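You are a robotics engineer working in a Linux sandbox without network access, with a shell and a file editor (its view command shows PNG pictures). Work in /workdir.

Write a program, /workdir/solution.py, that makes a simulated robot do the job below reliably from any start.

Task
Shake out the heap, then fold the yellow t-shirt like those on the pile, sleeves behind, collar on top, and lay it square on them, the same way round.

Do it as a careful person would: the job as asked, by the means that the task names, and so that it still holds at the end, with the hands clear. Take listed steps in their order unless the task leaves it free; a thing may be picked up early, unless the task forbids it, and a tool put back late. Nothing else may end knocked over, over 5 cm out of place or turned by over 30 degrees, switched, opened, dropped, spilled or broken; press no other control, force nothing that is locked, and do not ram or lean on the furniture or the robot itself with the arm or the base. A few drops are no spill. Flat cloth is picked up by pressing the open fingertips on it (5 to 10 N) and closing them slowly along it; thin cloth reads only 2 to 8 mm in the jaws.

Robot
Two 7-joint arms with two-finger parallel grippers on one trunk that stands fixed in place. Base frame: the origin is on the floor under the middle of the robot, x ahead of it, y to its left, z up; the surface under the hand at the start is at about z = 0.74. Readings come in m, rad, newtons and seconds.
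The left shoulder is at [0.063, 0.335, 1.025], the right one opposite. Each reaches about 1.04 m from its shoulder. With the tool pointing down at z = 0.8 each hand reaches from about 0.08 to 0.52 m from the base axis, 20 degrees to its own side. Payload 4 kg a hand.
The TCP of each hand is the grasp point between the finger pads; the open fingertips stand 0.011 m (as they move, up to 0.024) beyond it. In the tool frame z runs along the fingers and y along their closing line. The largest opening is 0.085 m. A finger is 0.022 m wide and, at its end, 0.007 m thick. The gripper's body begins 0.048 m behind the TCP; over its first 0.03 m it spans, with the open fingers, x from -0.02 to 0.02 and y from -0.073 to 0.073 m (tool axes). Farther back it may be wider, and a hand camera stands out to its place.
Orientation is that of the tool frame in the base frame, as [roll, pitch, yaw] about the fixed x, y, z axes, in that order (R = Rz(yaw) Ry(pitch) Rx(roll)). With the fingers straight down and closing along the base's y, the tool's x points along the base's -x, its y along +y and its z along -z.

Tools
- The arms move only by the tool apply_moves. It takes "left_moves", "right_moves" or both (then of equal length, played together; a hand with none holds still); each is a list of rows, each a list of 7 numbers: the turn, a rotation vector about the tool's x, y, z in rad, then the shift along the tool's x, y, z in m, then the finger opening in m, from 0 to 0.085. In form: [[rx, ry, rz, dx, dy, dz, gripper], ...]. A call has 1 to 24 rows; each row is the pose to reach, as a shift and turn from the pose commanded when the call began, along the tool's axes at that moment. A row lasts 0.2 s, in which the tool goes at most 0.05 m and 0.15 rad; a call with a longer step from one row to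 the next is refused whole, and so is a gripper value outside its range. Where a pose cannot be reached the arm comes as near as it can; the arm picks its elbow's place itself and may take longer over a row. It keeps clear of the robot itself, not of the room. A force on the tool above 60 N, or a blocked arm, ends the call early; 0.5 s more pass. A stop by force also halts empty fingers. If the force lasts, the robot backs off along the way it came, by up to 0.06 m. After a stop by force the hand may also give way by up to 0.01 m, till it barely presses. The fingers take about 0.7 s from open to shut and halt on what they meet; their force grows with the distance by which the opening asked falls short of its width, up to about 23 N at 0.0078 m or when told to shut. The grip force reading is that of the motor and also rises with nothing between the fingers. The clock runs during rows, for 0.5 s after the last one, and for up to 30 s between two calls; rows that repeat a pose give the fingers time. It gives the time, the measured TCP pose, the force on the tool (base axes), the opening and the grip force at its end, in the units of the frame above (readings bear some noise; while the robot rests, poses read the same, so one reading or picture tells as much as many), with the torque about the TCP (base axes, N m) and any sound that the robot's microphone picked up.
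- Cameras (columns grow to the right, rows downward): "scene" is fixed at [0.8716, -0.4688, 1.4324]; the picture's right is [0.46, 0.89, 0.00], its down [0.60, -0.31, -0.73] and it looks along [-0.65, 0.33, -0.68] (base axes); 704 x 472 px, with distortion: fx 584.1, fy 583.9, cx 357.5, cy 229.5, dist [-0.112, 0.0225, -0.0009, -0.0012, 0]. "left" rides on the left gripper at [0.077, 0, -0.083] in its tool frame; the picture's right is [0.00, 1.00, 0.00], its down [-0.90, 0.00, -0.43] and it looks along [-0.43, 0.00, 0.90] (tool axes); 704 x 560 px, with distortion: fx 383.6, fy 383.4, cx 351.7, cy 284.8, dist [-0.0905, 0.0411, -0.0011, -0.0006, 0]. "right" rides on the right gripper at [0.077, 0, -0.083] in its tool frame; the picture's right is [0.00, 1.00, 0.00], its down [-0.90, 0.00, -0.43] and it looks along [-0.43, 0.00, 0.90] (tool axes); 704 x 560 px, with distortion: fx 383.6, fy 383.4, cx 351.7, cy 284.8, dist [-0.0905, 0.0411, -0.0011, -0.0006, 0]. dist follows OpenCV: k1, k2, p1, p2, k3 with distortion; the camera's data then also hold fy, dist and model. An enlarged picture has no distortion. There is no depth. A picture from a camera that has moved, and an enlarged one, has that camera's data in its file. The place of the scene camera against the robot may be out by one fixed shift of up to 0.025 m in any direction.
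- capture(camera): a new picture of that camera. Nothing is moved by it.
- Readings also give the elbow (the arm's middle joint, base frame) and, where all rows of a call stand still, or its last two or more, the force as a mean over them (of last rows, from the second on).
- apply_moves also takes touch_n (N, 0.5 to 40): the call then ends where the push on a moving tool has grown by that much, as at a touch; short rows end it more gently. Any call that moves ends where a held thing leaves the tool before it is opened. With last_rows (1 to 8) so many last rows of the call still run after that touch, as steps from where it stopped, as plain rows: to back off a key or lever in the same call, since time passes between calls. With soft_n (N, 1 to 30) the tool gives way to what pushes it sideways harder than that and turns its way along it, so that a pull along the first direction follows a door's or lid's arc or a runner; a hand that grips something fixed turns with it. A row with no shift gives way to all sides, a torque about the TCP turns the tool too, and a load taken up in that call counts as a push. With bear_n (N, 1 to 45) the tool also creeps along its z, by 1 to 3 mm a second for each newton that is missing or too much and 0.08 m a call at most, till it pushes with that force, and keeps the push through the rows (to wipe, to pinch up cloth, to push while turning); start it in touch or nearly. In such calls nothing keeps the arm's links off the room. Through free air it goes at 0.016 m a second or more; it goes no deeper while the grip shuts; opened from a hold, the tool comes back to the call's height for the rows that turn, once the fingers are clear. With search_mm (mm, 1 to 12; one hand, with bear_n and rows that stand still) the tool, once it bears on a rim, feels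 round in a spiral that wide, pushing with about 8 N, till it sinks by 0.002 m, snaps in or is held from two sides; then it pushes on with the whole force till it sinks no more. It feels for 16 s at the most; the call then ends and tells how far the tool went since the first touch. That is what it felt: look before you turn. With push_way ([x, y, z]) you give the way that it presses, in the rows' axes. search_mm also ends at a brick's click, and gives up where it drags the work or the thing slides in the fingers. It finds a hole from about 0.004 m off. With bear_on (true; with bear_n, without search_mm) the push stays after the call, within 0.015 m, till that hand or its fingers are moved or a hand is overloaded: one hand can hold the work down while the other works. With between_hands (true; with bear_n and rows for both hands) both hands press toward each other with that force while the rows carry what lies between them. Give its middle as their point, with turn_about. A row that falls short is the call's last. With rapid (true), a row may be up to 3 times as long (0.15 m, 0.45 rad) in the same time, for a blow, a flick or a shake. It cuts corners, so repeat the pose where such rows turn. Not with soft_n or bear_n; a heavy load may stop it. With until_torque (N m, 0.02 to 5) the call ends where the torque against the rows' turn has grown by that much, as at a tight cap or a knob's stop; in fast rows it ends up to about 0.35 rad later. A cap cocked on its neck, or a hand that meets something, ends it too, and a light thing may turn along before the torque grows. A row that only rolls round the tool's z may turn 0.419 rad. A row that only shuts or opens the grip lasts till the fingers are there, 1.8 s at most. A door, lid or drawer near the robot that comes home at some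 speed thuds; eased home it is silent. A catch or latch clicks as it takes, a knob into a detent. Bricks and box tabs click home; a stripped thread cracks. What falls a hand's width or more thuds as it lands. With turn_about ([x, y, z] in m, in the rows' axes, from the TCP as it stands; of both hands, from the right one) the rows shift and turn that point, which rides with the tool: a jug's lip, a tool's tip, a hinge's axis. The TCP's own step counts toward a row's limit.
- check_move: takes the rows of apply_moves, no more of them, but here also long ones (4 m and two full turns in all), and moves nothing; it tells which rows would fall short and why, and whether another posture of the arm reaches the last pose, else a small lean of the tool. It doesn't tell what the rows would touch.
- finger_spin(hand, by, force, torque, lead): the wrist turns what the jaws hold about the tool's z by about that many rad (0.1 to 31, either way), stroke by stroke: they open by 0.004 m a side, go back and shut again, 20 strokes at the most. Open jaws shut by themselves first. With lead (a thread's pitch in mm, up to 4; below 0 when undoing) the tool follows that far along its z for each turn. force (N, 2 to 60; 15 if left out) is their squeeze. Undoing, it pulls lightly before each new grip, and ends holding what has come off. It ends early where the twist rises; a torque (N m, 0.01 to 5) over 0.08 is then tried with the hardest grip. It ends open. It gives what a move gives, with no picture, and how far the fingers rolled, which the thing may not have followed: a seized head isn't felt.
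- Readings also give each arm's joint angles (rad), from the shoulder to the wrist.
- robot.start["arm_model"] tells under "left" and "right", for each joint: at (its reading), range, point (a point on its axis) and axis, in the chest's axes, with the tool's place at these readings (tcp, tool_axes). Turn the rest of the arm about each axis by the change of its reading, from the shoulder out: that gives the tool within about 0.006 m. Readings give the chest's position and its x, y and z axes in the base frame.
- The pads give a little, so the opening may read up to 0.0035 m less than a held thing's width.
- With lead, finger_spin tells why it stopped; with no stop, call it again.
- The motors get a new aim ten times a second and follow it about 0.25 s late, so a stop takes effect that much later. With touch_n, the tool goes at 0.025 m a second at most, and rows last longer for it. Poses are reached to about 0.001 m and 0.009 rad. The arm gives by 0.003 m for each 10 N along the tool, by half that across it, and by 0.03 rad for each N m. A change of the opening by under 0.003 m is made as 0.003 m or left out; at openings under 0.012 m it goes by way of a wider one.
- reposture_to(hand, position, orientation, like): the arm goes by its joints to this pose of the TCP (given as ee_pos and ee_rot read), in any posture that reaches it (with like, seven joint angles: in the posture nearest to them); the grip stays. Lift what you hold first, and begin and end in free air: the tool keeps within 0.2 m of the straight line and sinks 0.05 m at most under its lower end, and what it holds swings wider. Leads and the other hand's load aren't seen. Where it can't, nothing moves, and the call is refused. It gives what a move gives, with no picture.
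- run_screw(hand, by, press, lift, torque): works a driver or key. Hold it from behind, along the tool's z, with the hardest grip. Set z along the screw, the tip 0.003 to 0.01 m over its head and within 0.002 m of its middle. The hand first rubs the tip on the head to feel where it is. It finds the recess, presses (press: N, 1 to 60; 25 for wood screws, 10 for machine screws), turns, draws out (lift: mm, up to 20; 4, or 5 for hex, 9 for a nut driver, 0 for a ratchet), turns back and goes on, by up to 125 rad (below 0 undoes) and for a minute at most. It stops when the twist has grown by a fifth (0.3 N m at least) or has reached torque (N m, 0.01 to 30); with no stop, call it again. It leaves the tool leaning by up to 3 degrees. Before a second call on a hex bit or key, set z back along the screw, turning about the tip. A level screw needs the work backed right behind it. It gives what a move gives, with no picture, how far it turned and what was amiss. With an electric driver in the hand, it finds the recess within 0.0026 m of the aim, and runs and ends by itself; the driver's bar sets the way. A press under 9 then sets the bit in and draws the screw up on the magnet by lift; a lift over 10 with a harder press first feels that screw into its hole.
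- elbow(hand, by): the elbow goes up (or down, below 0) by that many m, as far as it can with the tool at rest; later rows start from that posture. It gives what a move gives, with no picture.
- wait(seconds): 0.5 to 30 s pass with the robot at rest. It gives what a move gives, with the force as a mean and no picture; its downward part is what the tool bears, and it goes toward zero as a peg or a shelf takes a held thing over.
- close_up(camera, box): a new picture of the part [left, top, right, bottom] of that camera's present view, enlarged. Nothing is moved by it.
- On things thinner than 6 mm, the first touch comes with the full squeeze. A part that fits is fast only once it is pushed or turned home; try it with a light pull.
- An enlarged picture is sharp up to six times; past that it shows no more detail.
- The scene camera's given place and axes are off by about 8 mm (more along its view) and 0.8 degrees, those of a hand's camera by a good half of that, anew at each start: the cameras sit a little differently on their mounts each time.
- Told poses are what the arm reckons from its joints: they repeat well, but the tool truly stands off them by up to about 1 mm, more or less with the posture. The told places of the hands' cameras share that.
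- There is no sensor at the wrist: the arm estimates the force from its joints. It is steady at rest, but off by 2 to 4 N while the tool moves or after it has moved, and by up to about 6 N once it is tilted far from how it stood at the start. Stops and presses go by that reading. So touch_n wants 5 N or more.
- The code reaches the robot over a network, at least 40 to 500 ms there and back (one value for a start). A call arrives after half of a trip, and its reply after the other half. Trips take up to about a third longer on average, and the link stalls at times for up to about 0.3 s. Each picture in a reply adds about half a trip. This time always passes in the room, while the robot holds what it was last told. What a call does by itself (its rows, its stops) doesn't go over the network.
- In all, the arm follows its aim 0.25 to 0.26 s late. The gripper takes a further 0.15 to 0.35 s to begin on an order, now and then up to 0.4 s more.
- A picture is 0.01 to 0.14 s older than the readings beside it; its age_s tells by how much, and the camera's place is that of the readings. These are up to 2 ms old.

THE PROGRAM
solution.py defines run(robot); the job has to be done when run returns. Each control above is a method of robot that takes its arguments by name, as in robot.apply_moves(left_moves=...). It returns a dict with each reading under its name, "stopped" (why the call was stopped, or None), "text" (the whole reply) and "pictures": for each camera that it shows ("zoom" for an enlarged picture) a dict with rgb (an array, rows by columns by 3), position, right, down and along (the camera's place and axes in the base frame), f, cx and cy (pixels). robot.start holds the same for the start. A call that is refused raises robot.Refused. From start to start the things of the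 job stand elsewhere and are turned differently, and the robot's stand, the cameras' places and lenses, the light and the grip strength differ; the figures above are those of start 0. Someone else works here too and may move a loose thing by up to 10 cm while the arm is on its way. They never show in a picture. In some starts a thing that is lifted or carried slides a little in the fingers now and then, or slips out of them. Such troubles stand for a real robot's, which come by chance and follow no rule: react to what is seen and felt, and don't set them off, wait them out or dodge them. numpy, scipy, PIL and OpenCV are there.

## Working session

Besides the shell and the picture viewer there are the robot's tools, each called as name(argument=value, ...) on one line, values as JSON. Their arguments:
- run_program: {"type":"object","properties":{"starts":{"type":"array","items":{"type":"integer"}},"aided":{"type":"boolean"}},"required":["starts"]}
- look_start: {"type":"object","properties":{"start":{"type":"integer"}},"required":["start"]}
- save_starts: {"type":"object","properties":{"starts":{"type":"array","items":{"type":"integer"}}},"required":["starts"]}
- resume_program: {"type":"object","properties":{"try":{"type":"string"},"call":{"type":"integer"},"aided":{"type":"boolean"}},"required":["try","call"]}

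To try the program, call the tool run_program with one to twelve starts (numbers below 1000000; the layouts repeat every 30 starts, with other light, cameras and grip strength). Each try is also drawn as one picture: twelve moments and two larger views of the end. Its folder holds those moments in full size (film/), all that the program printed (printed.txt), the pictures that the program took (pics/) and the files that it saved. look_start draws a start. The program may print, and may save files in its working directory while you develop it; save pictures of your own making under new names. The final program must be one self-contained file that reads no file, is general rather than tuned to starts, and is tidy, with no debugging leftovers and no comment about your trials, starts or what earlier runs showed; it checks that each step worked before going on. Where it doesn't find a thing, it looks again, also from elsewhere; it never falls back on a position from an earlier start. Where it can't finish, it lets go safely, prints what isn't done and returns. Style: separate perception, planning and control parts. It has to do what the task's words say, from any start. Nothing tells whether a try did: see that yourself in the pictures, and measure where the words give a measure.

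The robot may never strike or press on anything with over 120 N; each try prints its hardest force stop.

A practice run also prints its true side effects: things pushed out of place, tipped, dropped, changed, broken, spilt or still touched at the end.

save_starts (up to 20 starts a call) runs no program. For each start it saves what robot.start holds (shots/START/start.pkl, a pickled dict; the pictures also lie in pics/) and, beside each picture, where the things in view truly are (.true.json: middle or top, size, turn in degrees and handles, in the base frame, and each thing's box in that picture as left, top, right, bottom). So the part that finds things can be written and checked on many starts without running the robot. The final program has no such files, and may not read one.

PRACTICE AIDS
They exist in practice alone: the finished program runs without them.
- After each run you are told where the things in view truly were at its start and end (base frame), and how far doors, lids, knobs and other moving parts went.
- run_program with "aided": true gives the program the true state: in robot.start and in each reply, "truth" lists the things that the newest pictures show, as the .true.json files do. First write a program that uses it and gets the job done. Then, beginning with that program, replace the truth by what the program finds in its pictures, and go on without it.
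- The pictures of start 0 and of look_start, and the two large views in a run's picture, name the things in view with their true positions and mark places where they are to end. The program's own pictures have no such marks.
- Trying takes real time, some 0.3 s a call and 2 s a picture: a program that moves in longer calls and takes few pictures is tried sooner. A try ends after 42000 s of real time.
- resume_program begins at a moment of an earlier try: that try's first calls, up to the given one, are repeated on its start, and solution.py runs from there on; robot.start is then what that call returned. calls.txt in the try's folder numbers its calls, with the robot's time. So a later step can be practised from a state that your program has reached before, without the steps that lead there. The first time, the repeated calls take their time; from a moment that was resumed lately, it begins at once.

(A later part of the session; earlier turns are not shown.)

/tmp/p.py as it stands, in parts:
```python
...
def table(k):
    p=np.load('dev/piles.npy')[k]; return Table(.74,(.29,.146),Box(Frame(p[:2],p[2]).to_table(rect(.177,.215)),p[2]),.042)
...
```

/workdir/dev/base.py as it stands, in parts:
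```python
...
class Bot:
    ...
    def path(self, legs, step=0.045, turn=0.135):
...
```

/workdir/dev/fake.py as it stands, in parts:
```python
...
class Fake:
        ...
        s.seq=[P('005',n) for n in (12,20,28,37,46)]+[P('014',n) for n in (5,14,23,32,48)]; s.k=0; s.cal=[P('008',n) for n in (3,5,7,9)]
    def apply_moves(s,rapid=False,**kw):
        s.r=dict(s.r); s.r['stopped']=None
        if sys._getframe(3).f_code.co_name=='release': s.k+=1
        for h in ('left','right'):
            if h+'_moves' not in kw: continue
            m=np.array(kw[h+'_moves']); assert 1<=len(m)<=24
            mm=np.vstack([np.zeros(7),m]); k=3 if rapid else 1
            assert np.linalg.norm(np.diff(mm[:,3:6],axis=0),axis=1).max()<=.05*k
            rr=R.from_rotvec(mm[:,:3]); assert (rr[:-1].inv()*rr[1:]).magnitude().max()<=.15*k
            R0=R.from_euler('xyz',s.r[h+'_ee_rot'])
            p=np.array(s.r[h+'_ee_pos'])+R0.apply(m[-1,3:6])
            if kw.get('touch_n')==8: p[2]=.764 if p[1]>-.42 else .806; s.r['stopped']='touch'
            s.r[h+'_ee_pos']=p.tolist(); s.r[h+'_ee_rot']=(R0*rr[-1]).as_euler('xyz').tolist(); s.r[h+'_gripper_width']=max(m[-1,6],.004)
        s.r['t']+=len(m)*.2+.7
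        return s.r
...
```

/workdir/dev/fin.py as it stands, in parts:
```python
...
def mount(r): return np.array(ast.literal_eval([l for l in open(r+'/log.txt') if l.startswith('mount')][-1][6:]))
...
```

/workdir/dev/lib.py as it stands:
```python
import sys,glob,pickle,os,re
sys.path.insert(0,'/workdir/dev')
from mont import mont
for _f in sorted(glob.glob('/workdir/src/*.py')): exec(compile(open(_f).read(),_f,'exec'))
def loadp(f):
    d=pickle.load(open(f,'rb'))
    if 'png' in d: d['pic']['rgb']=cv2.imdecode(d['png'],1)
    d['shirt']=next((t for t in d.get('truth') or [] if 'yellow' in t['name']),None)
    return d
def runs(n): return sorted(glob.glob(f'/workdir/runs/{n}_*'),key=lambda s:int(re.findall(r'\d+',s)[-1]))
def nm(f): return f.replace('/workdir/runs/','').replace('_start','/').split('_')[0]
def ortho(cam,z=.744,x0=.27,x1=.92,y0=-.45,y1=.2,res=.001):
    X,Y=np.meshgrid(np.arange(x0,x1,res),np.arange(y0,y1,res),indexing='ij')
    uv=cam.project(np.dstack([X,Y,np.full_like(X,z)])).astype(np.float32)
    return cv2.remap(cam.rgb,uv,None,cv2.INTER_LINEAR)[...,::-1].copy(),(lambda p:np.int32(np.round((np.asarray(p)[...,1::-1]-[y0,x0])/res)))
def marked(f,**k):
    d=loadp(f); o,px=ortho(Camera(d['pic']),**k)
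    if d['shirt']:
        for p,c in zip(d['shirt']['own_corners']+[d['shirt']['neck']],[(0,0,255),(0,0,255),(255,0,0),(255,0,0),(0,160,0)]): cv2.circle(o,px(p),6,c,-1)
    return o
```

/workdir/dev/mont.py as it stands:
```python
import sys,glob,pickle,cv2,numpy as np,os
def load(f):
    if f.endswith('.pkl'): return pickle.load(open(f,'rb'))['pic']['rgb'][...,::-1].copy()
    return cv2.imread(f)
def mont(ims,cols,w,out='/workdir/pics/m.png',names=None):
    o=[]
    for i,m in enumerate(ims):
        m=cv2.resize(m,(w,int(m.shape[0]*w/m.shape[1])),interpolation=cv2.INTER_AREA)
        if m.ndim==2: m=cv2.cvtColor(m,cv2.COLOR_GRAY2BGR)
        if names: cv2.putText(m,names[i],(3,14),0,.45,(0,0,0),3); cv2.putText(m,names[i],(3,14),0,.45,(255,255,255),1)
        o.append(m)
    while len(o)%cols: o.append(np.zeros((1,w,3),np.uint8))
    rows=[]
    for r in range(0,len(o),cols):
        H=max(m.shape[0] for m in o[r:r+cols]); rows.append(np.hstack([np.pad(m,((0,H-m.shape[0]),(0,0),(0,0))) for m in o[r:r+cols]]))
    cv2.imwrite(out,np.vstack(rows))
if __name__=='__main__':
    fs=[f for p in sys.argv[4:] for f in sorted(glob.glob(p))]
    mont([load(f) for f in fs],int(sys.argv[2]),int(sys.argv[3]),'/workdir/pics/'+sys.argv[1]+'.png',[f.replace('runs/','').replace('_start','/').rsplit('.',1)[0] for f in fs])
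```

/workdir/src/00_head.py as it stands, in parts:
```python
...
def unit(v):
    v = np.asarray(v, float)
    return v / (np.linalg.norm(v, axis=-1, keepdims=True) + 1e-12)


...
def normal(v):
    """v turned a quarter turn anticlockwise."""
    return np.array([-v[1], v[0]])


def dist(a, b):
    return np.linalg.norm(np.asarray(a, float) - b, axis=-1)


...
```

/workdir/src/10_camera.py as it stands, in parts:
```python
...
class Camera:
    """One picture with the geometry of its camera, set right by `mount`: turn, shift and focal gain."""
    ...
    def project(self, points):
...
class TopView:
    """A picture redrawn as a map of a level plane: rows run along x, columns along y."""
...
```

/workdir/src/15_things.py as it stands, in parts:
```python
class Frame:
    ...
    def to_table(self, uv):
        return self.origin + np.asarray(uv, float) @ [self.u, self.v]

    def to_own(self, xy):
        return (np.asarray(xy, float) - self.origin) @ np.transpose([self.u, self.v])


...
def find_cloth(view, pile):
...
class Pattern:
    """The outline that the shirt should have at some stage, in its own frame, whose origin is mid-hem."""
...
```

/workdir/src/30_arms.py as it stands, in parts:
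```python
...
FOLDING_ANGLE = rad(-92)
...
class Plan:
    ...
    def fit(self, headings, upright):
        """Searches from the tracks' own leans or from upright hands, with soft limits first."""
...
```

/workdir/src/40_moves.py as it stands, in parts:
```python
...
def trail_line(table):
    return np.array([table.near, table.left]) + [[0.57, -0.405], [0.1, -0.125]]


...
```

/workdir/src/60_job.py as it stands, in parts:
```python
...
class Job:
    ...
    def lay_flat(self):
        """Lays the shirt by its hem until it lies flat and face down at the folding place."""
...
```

View /workdir/pics/m.png

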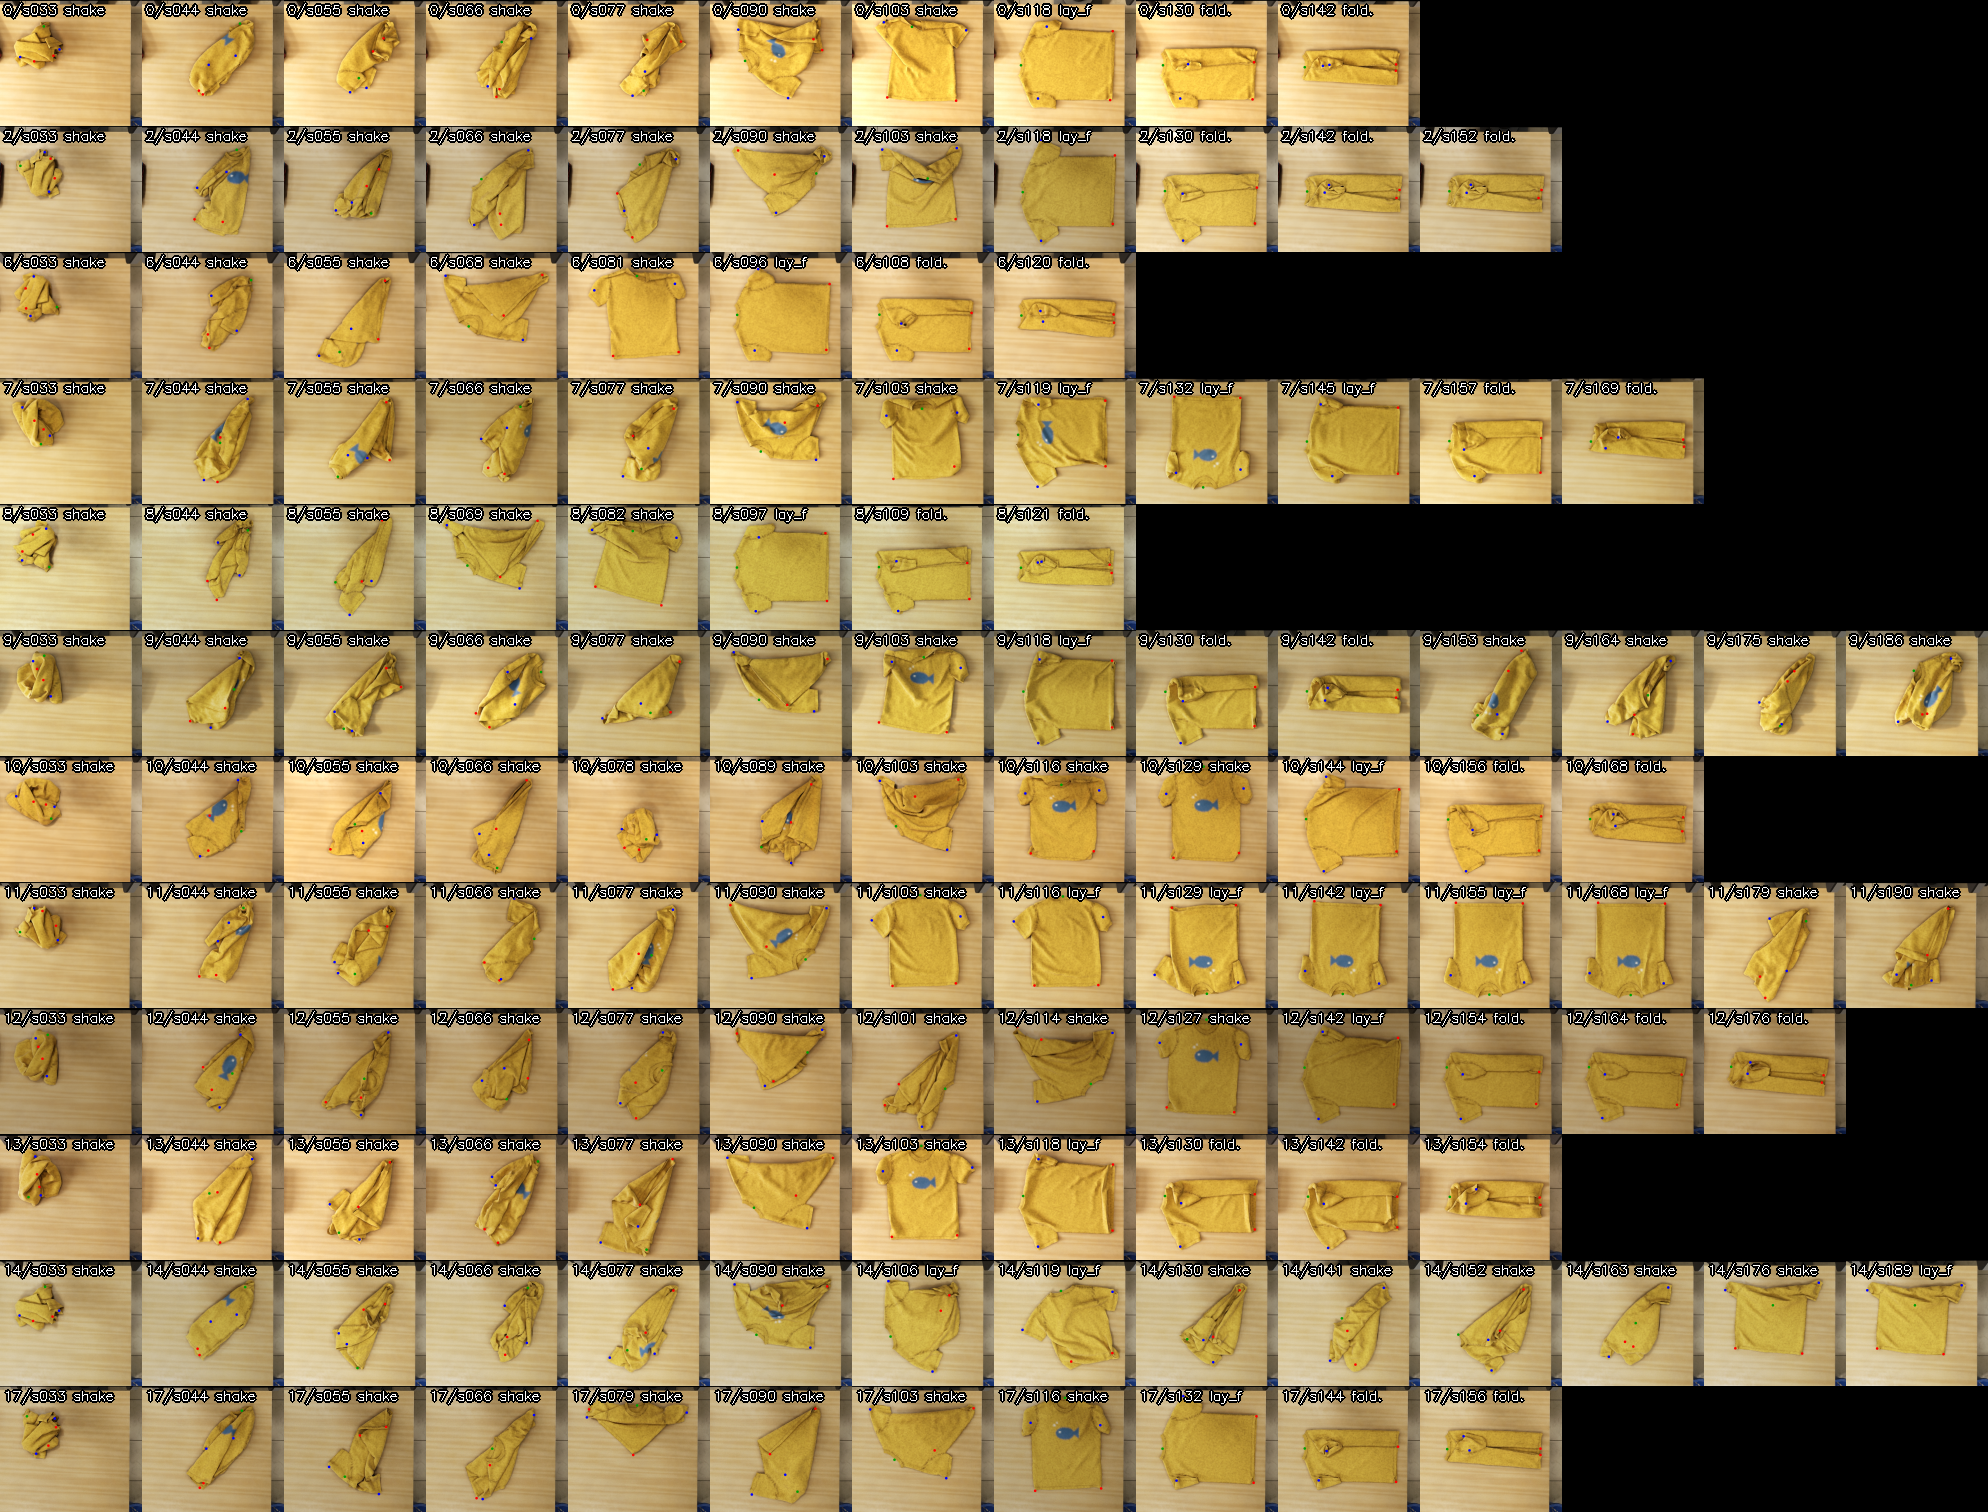

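```bash
cd /workdir && sh_() { echo "== $1"; awk -v a="#$2 " -v b="#$3 " 'index($0,a)==1{p=1} p{print} index($0,b)==1{p=0}' runs/018_start$1/log.txt | grep -v "close_up\|reposture\| stand " | sed 's/ real=[0-9]*//; s/apply_moves //' | cut -c1-250; }; sh_ 11 106 118; sh_ 2 142 150; sh_ 12 154 162; sh_ 13 130 140;  sh_ 14 179 187; sh_ 9 130 140; sh_ 10 67 73; grep -c "" runs/018_start12/log.txt; tail -4 runs/018_start12/log.txt | cut -c1-200;  grep "^plans" runs/018_start11/log.txt | tail -11
```

```text
== 11
pile (array([ 0.4721, -0.6061]), np.float64(20.7), array([0.1741, 0.2106])) True
hem 0.0123 0.1387
plans [26.1003, 0.4499] [11.5287, 0.1798]
#109 pinch t=303.8 rows=3 l[0.707, -0.229, 0.818] F-1.5 w0.0308 sw-2 r[0.716, 0.004, 0.818] F-2.3 w0.0312 sw1 
#110 pinch t=306.6 rows=11 l[0.718, -0.237, 0.77] F0.9 w0.0304 sw-5 r[0.727, 0.01, 0.77] F1.6 w0.0312 sw2 
#111 pinch t=308.7 rows=6 l[0.712, -0.241, 0.766] F0.4 w0.0 sw-5 r[0.722, 0.009, 0.769] F1.0 w0.0015 sw2 
#112 release t=310.7 rows=7 l[0.678, -0.223, 0.84] F-3.5 w0.0279 sw-6 r[0.72, -0.018, 0.851] F-1.5 w0.0284 sw1 
frame [0.5415, 0.0738] 266.6977 3.485
hem 0.0105 0.1386
plans [25.6765, 0.4578] [165.2991, 0.7689]
plans [0.3929, 0.0036] [11.2265, 0.1737]
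== 2
frame [0.5771, 0.1082] 268.6022 0.3227
plans [0.6853, 0.0149] [3.5878, 0.0333]
#145 pinch t=450.3 rows=3 l[0.497, -0.298, 0.819] F0.0 w0.0414 sw1 r[0.61, -0.33, 0.82] F0.2 w0.0422 sw3 
#146 pinch t=453.3 rows=11 l[0.504, -0.308, 0.771] F2.9 w0.0414 sw0 r[0.623, -0.33, 0.771] F2.3 w0.0422 sw3 
#147 pinch t=455.7 rows=6 l[0.51, -0.301, 0.767] F2.9 w0.0022 sw1 r[0.619, -0.324, 0.764] F-0.6 w0.0 sw3 
#148 release t=457.9 rows=7 l[0.487, -0.296, 0.853] F-0.7 w0.0285 sw1 r[0.631, -0.341, 0.854] F0.3 w0.0281 sw3 
== 12
frame [0.5689, 0.0969] 267.172 0.4886
edges [[0.1582, 0.02], [0.21, 0.3461]] 0.2433
plans [0.0128, 0.0012] [58.4037, 0.542]
#157 pinch t=492.7 rows=3 l[0.708, 0.075, 0.814] F-0.3 w0.0325 sw7 r[0.744, -0.26, 0.814] F-1.9 w0.0325 sw9 
#158 pinch t=496.4 rows=11 l[0.72, 0.07, 0.765] F1.9 w0.0325 sw10 r[0.756, -0.258, 0.768] F2.4 w0.0325 sw11 
#159 pinch t=503.2 rows=6 l[0.714, 0.07, 0.766] F3.9 w0.002 sw8 r[0.75, -0.257, 0.767] F2.1 w0.0 sw9 
#160 release t=509.9 rows=7 l[0.715, 0.072, 0.854] F-0.8 w0.0281 sw40 r[0.751, -0.259, 0.854] F-2.6 w0.0281 sw78 
== 13
frame [0.5606, 0.1032] 269.5305 0.7917
edges [[0.1597, 0.02], [0.21, 0.3443]] 0.2417
plans [0.0102, 0.0011] [16.7457, 0.2373]
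#133 pinch t=433.4 rows=3 l[0.702, 0.087, 0.815] F-0.1 w0.032 sw6 r[0.749, -0.245, 0.814] F0.7 w0.0324 sw9 
#134 pinch t=436.6 rows=11 l[0.715, 0.083, 0.766] F3.9 w0.032 sw10 r[0.761, -0.243, 0.767] F4.1 w0.0324 sw10 
#135 pinch t=439.2 rows=6 l[0.708, 0.083, 0.766] F5.0 w0.0029 sw7 r[0.755, -0.243, 0.767] F2.9 w0.0016 sw9 
#136 follow t=442.2 rows=6 l[0.647, 0.087, 0.812] F0.5 w0.0029 sw2 r[0.628, -0.234, 0.87] F0.2 w0.0 sw2 
#137 follow t=444.5 rows=6 l[0.698, 0.083, 0.767] F4.1 w0.0029 sw5 r[0.747, -0.242, 0.767] F2.9 w0.0 sw5 
#138 release t=447.4 rows=7 l[0.704, 0.083, 0.855] F0.9 w0.0275 sw9 r[0.75, -0.243, 0.855] F0.9 w0.0281 sw10 
== 14
pile (array([ 0.4783, -0.5997]), np.float64(14.8), array([0.1774, 0.2154])) True
hem 0.0085 0.1047
plans [31.0814, 0.5299] [8.2621, 0.0459]
#182 pinch t=525.4 rows=3 l[0.646, -0.277, 0.825] F1.2 w0.0363 sw1 r[0.681, -0.034, 0.814] F1.7 w0.0363 sw2 
#183 pinch t=528.2 rows=11 l[0.655, -0.286, 0.775] F3.0 w0.0363 sw2 r[0.693, -0.028, 0.768] F5.9 w0.0367 sw2 
#184 pinch t=530.5 rows=6 l[0.647, -0.288, 0.766] F0.3 w0.0 sw2 r[0.686, -0.027, 0.769] F6.0 w0.002 sw2 
#185 release t=533.2 rows=7 l[0.616, -0.286, 0.851] F-0.4 w0.0279 sw-0 r[0.678, -0.048, 0.852] F0.9 w0.0279 sw1 
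== 9
frame [0.5564, 0.1019] 269.6039 0.9572
edges [[0.1638, 0.02], [0.21, 0.3417]] 0.2425
plans [0.0056, 0.0007] [134.2286, 0.9293]
#133 pinch t=395.9 rows=3 l[0.703, 0.086, 0.814] F0.4 w0.0316 sw7 r[0.745, -0.242, 0.813] F-0.7 w0.032 sw7 
#134 pinch t=398.8 rows=11 l[0.714, 0.082, 0.765] F2.8 w0.0316 sw10 r[0.759, -0.241, 0.767] F4.2 w0.032 sw12 
#135 pinch t=401.6 rows=6 l[0.708, 0.082, 0.766] F3.9 w0.0036 sw8 r[0.752, -0.24, 0.766] F3.7 w0.0012 sw7 
#136 follow t=404.3 rows=6 l[0.643, 0.085, 0.814] F0.6 w0.0024 sw2 r[0.623, -0.232, 0.87] F0.8 w0.0012 sw2 
#137 follow t=406.4 rows=6 l[0.579, 0.089, 0.774] F-0.9 w0.0024 sw-15 r[0.496, -0.222, 0.776] F0.1 w0.0004 sw-20 
#138 release t=408.5 rows=7 l[0.533, 0.092, 0.863] F0.6 w0.0284 sw-14 r[0.451, -0.216, 0.864] F1.5 w0.0284 sw-17 
== 10
#68 pinch t=198.1 rows=3 r[0.782, -0.143, 0.813] F-0.5 w0.0365 sw8 
#69 pinch t=201.3 rows=11 r[0.795, -0.14, 0.767] F3.9 w0.0365 sw10 
#70 pinch t=204.5 rows=6 r[0.789, -0.135, 0.768] F4.6 w0.0012 sw8 
#71 follow t=208.6 rows=14 r[0.843, -0.261, 1.315] F-2.5 w0.0 sw8 
#72 follow t=212.4 rows=14 r[0.782, -0.13, 0.78] F18.4 w0.0 sw5 SHORT 0.017 [0.211, 1.29, -0.028, 0.464, -0.101, 1.274, 0.805] 
#73 follow t=213.8 rows=1 r[0.783, -0.13, 0.778] F34.3 w0.0 sw6 SHORT 0.016 [0.213, 1.302, -0.026, 0.442, -0.099, 1.288, 0.801] 
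225
#191 close_up stack t=None real=4455 
bundle [0.5721, 0.0161] 445.937 [0.1868, 0.2316] 0.8943 True
carry [[0.0641, -0.0884], [-0.0577, -0.0794]] 0.1997 0.1897 0.0 1.0033
SETBACK the shirt has been handled too often
plans [26.1003, 0.4499] [11.5287, 0.1798]
plans [25.6765, 0.4578] [165.2991, 0.7689]
plans [0.3929, 0.0036] [11.2265, 0.1737]
plans [32.6015, 0.4789] [16.3762, 0.2882]
plans [1171.0122, 3.1162] [0.2981, 0.0058]
plans [69.2669, 0.6758] [21.6835, 0.4068]
plans [1240.6163, 3.1279] [0.3159, 0.0067]
plans [19.7425, 0.4059] [36.7748, 0.5143]
plans [1200.7253, 3.0984] [0.3126, 0.0067]
plans [0.3001, 0.0033]
plans [0.4031, 0.0037]
```

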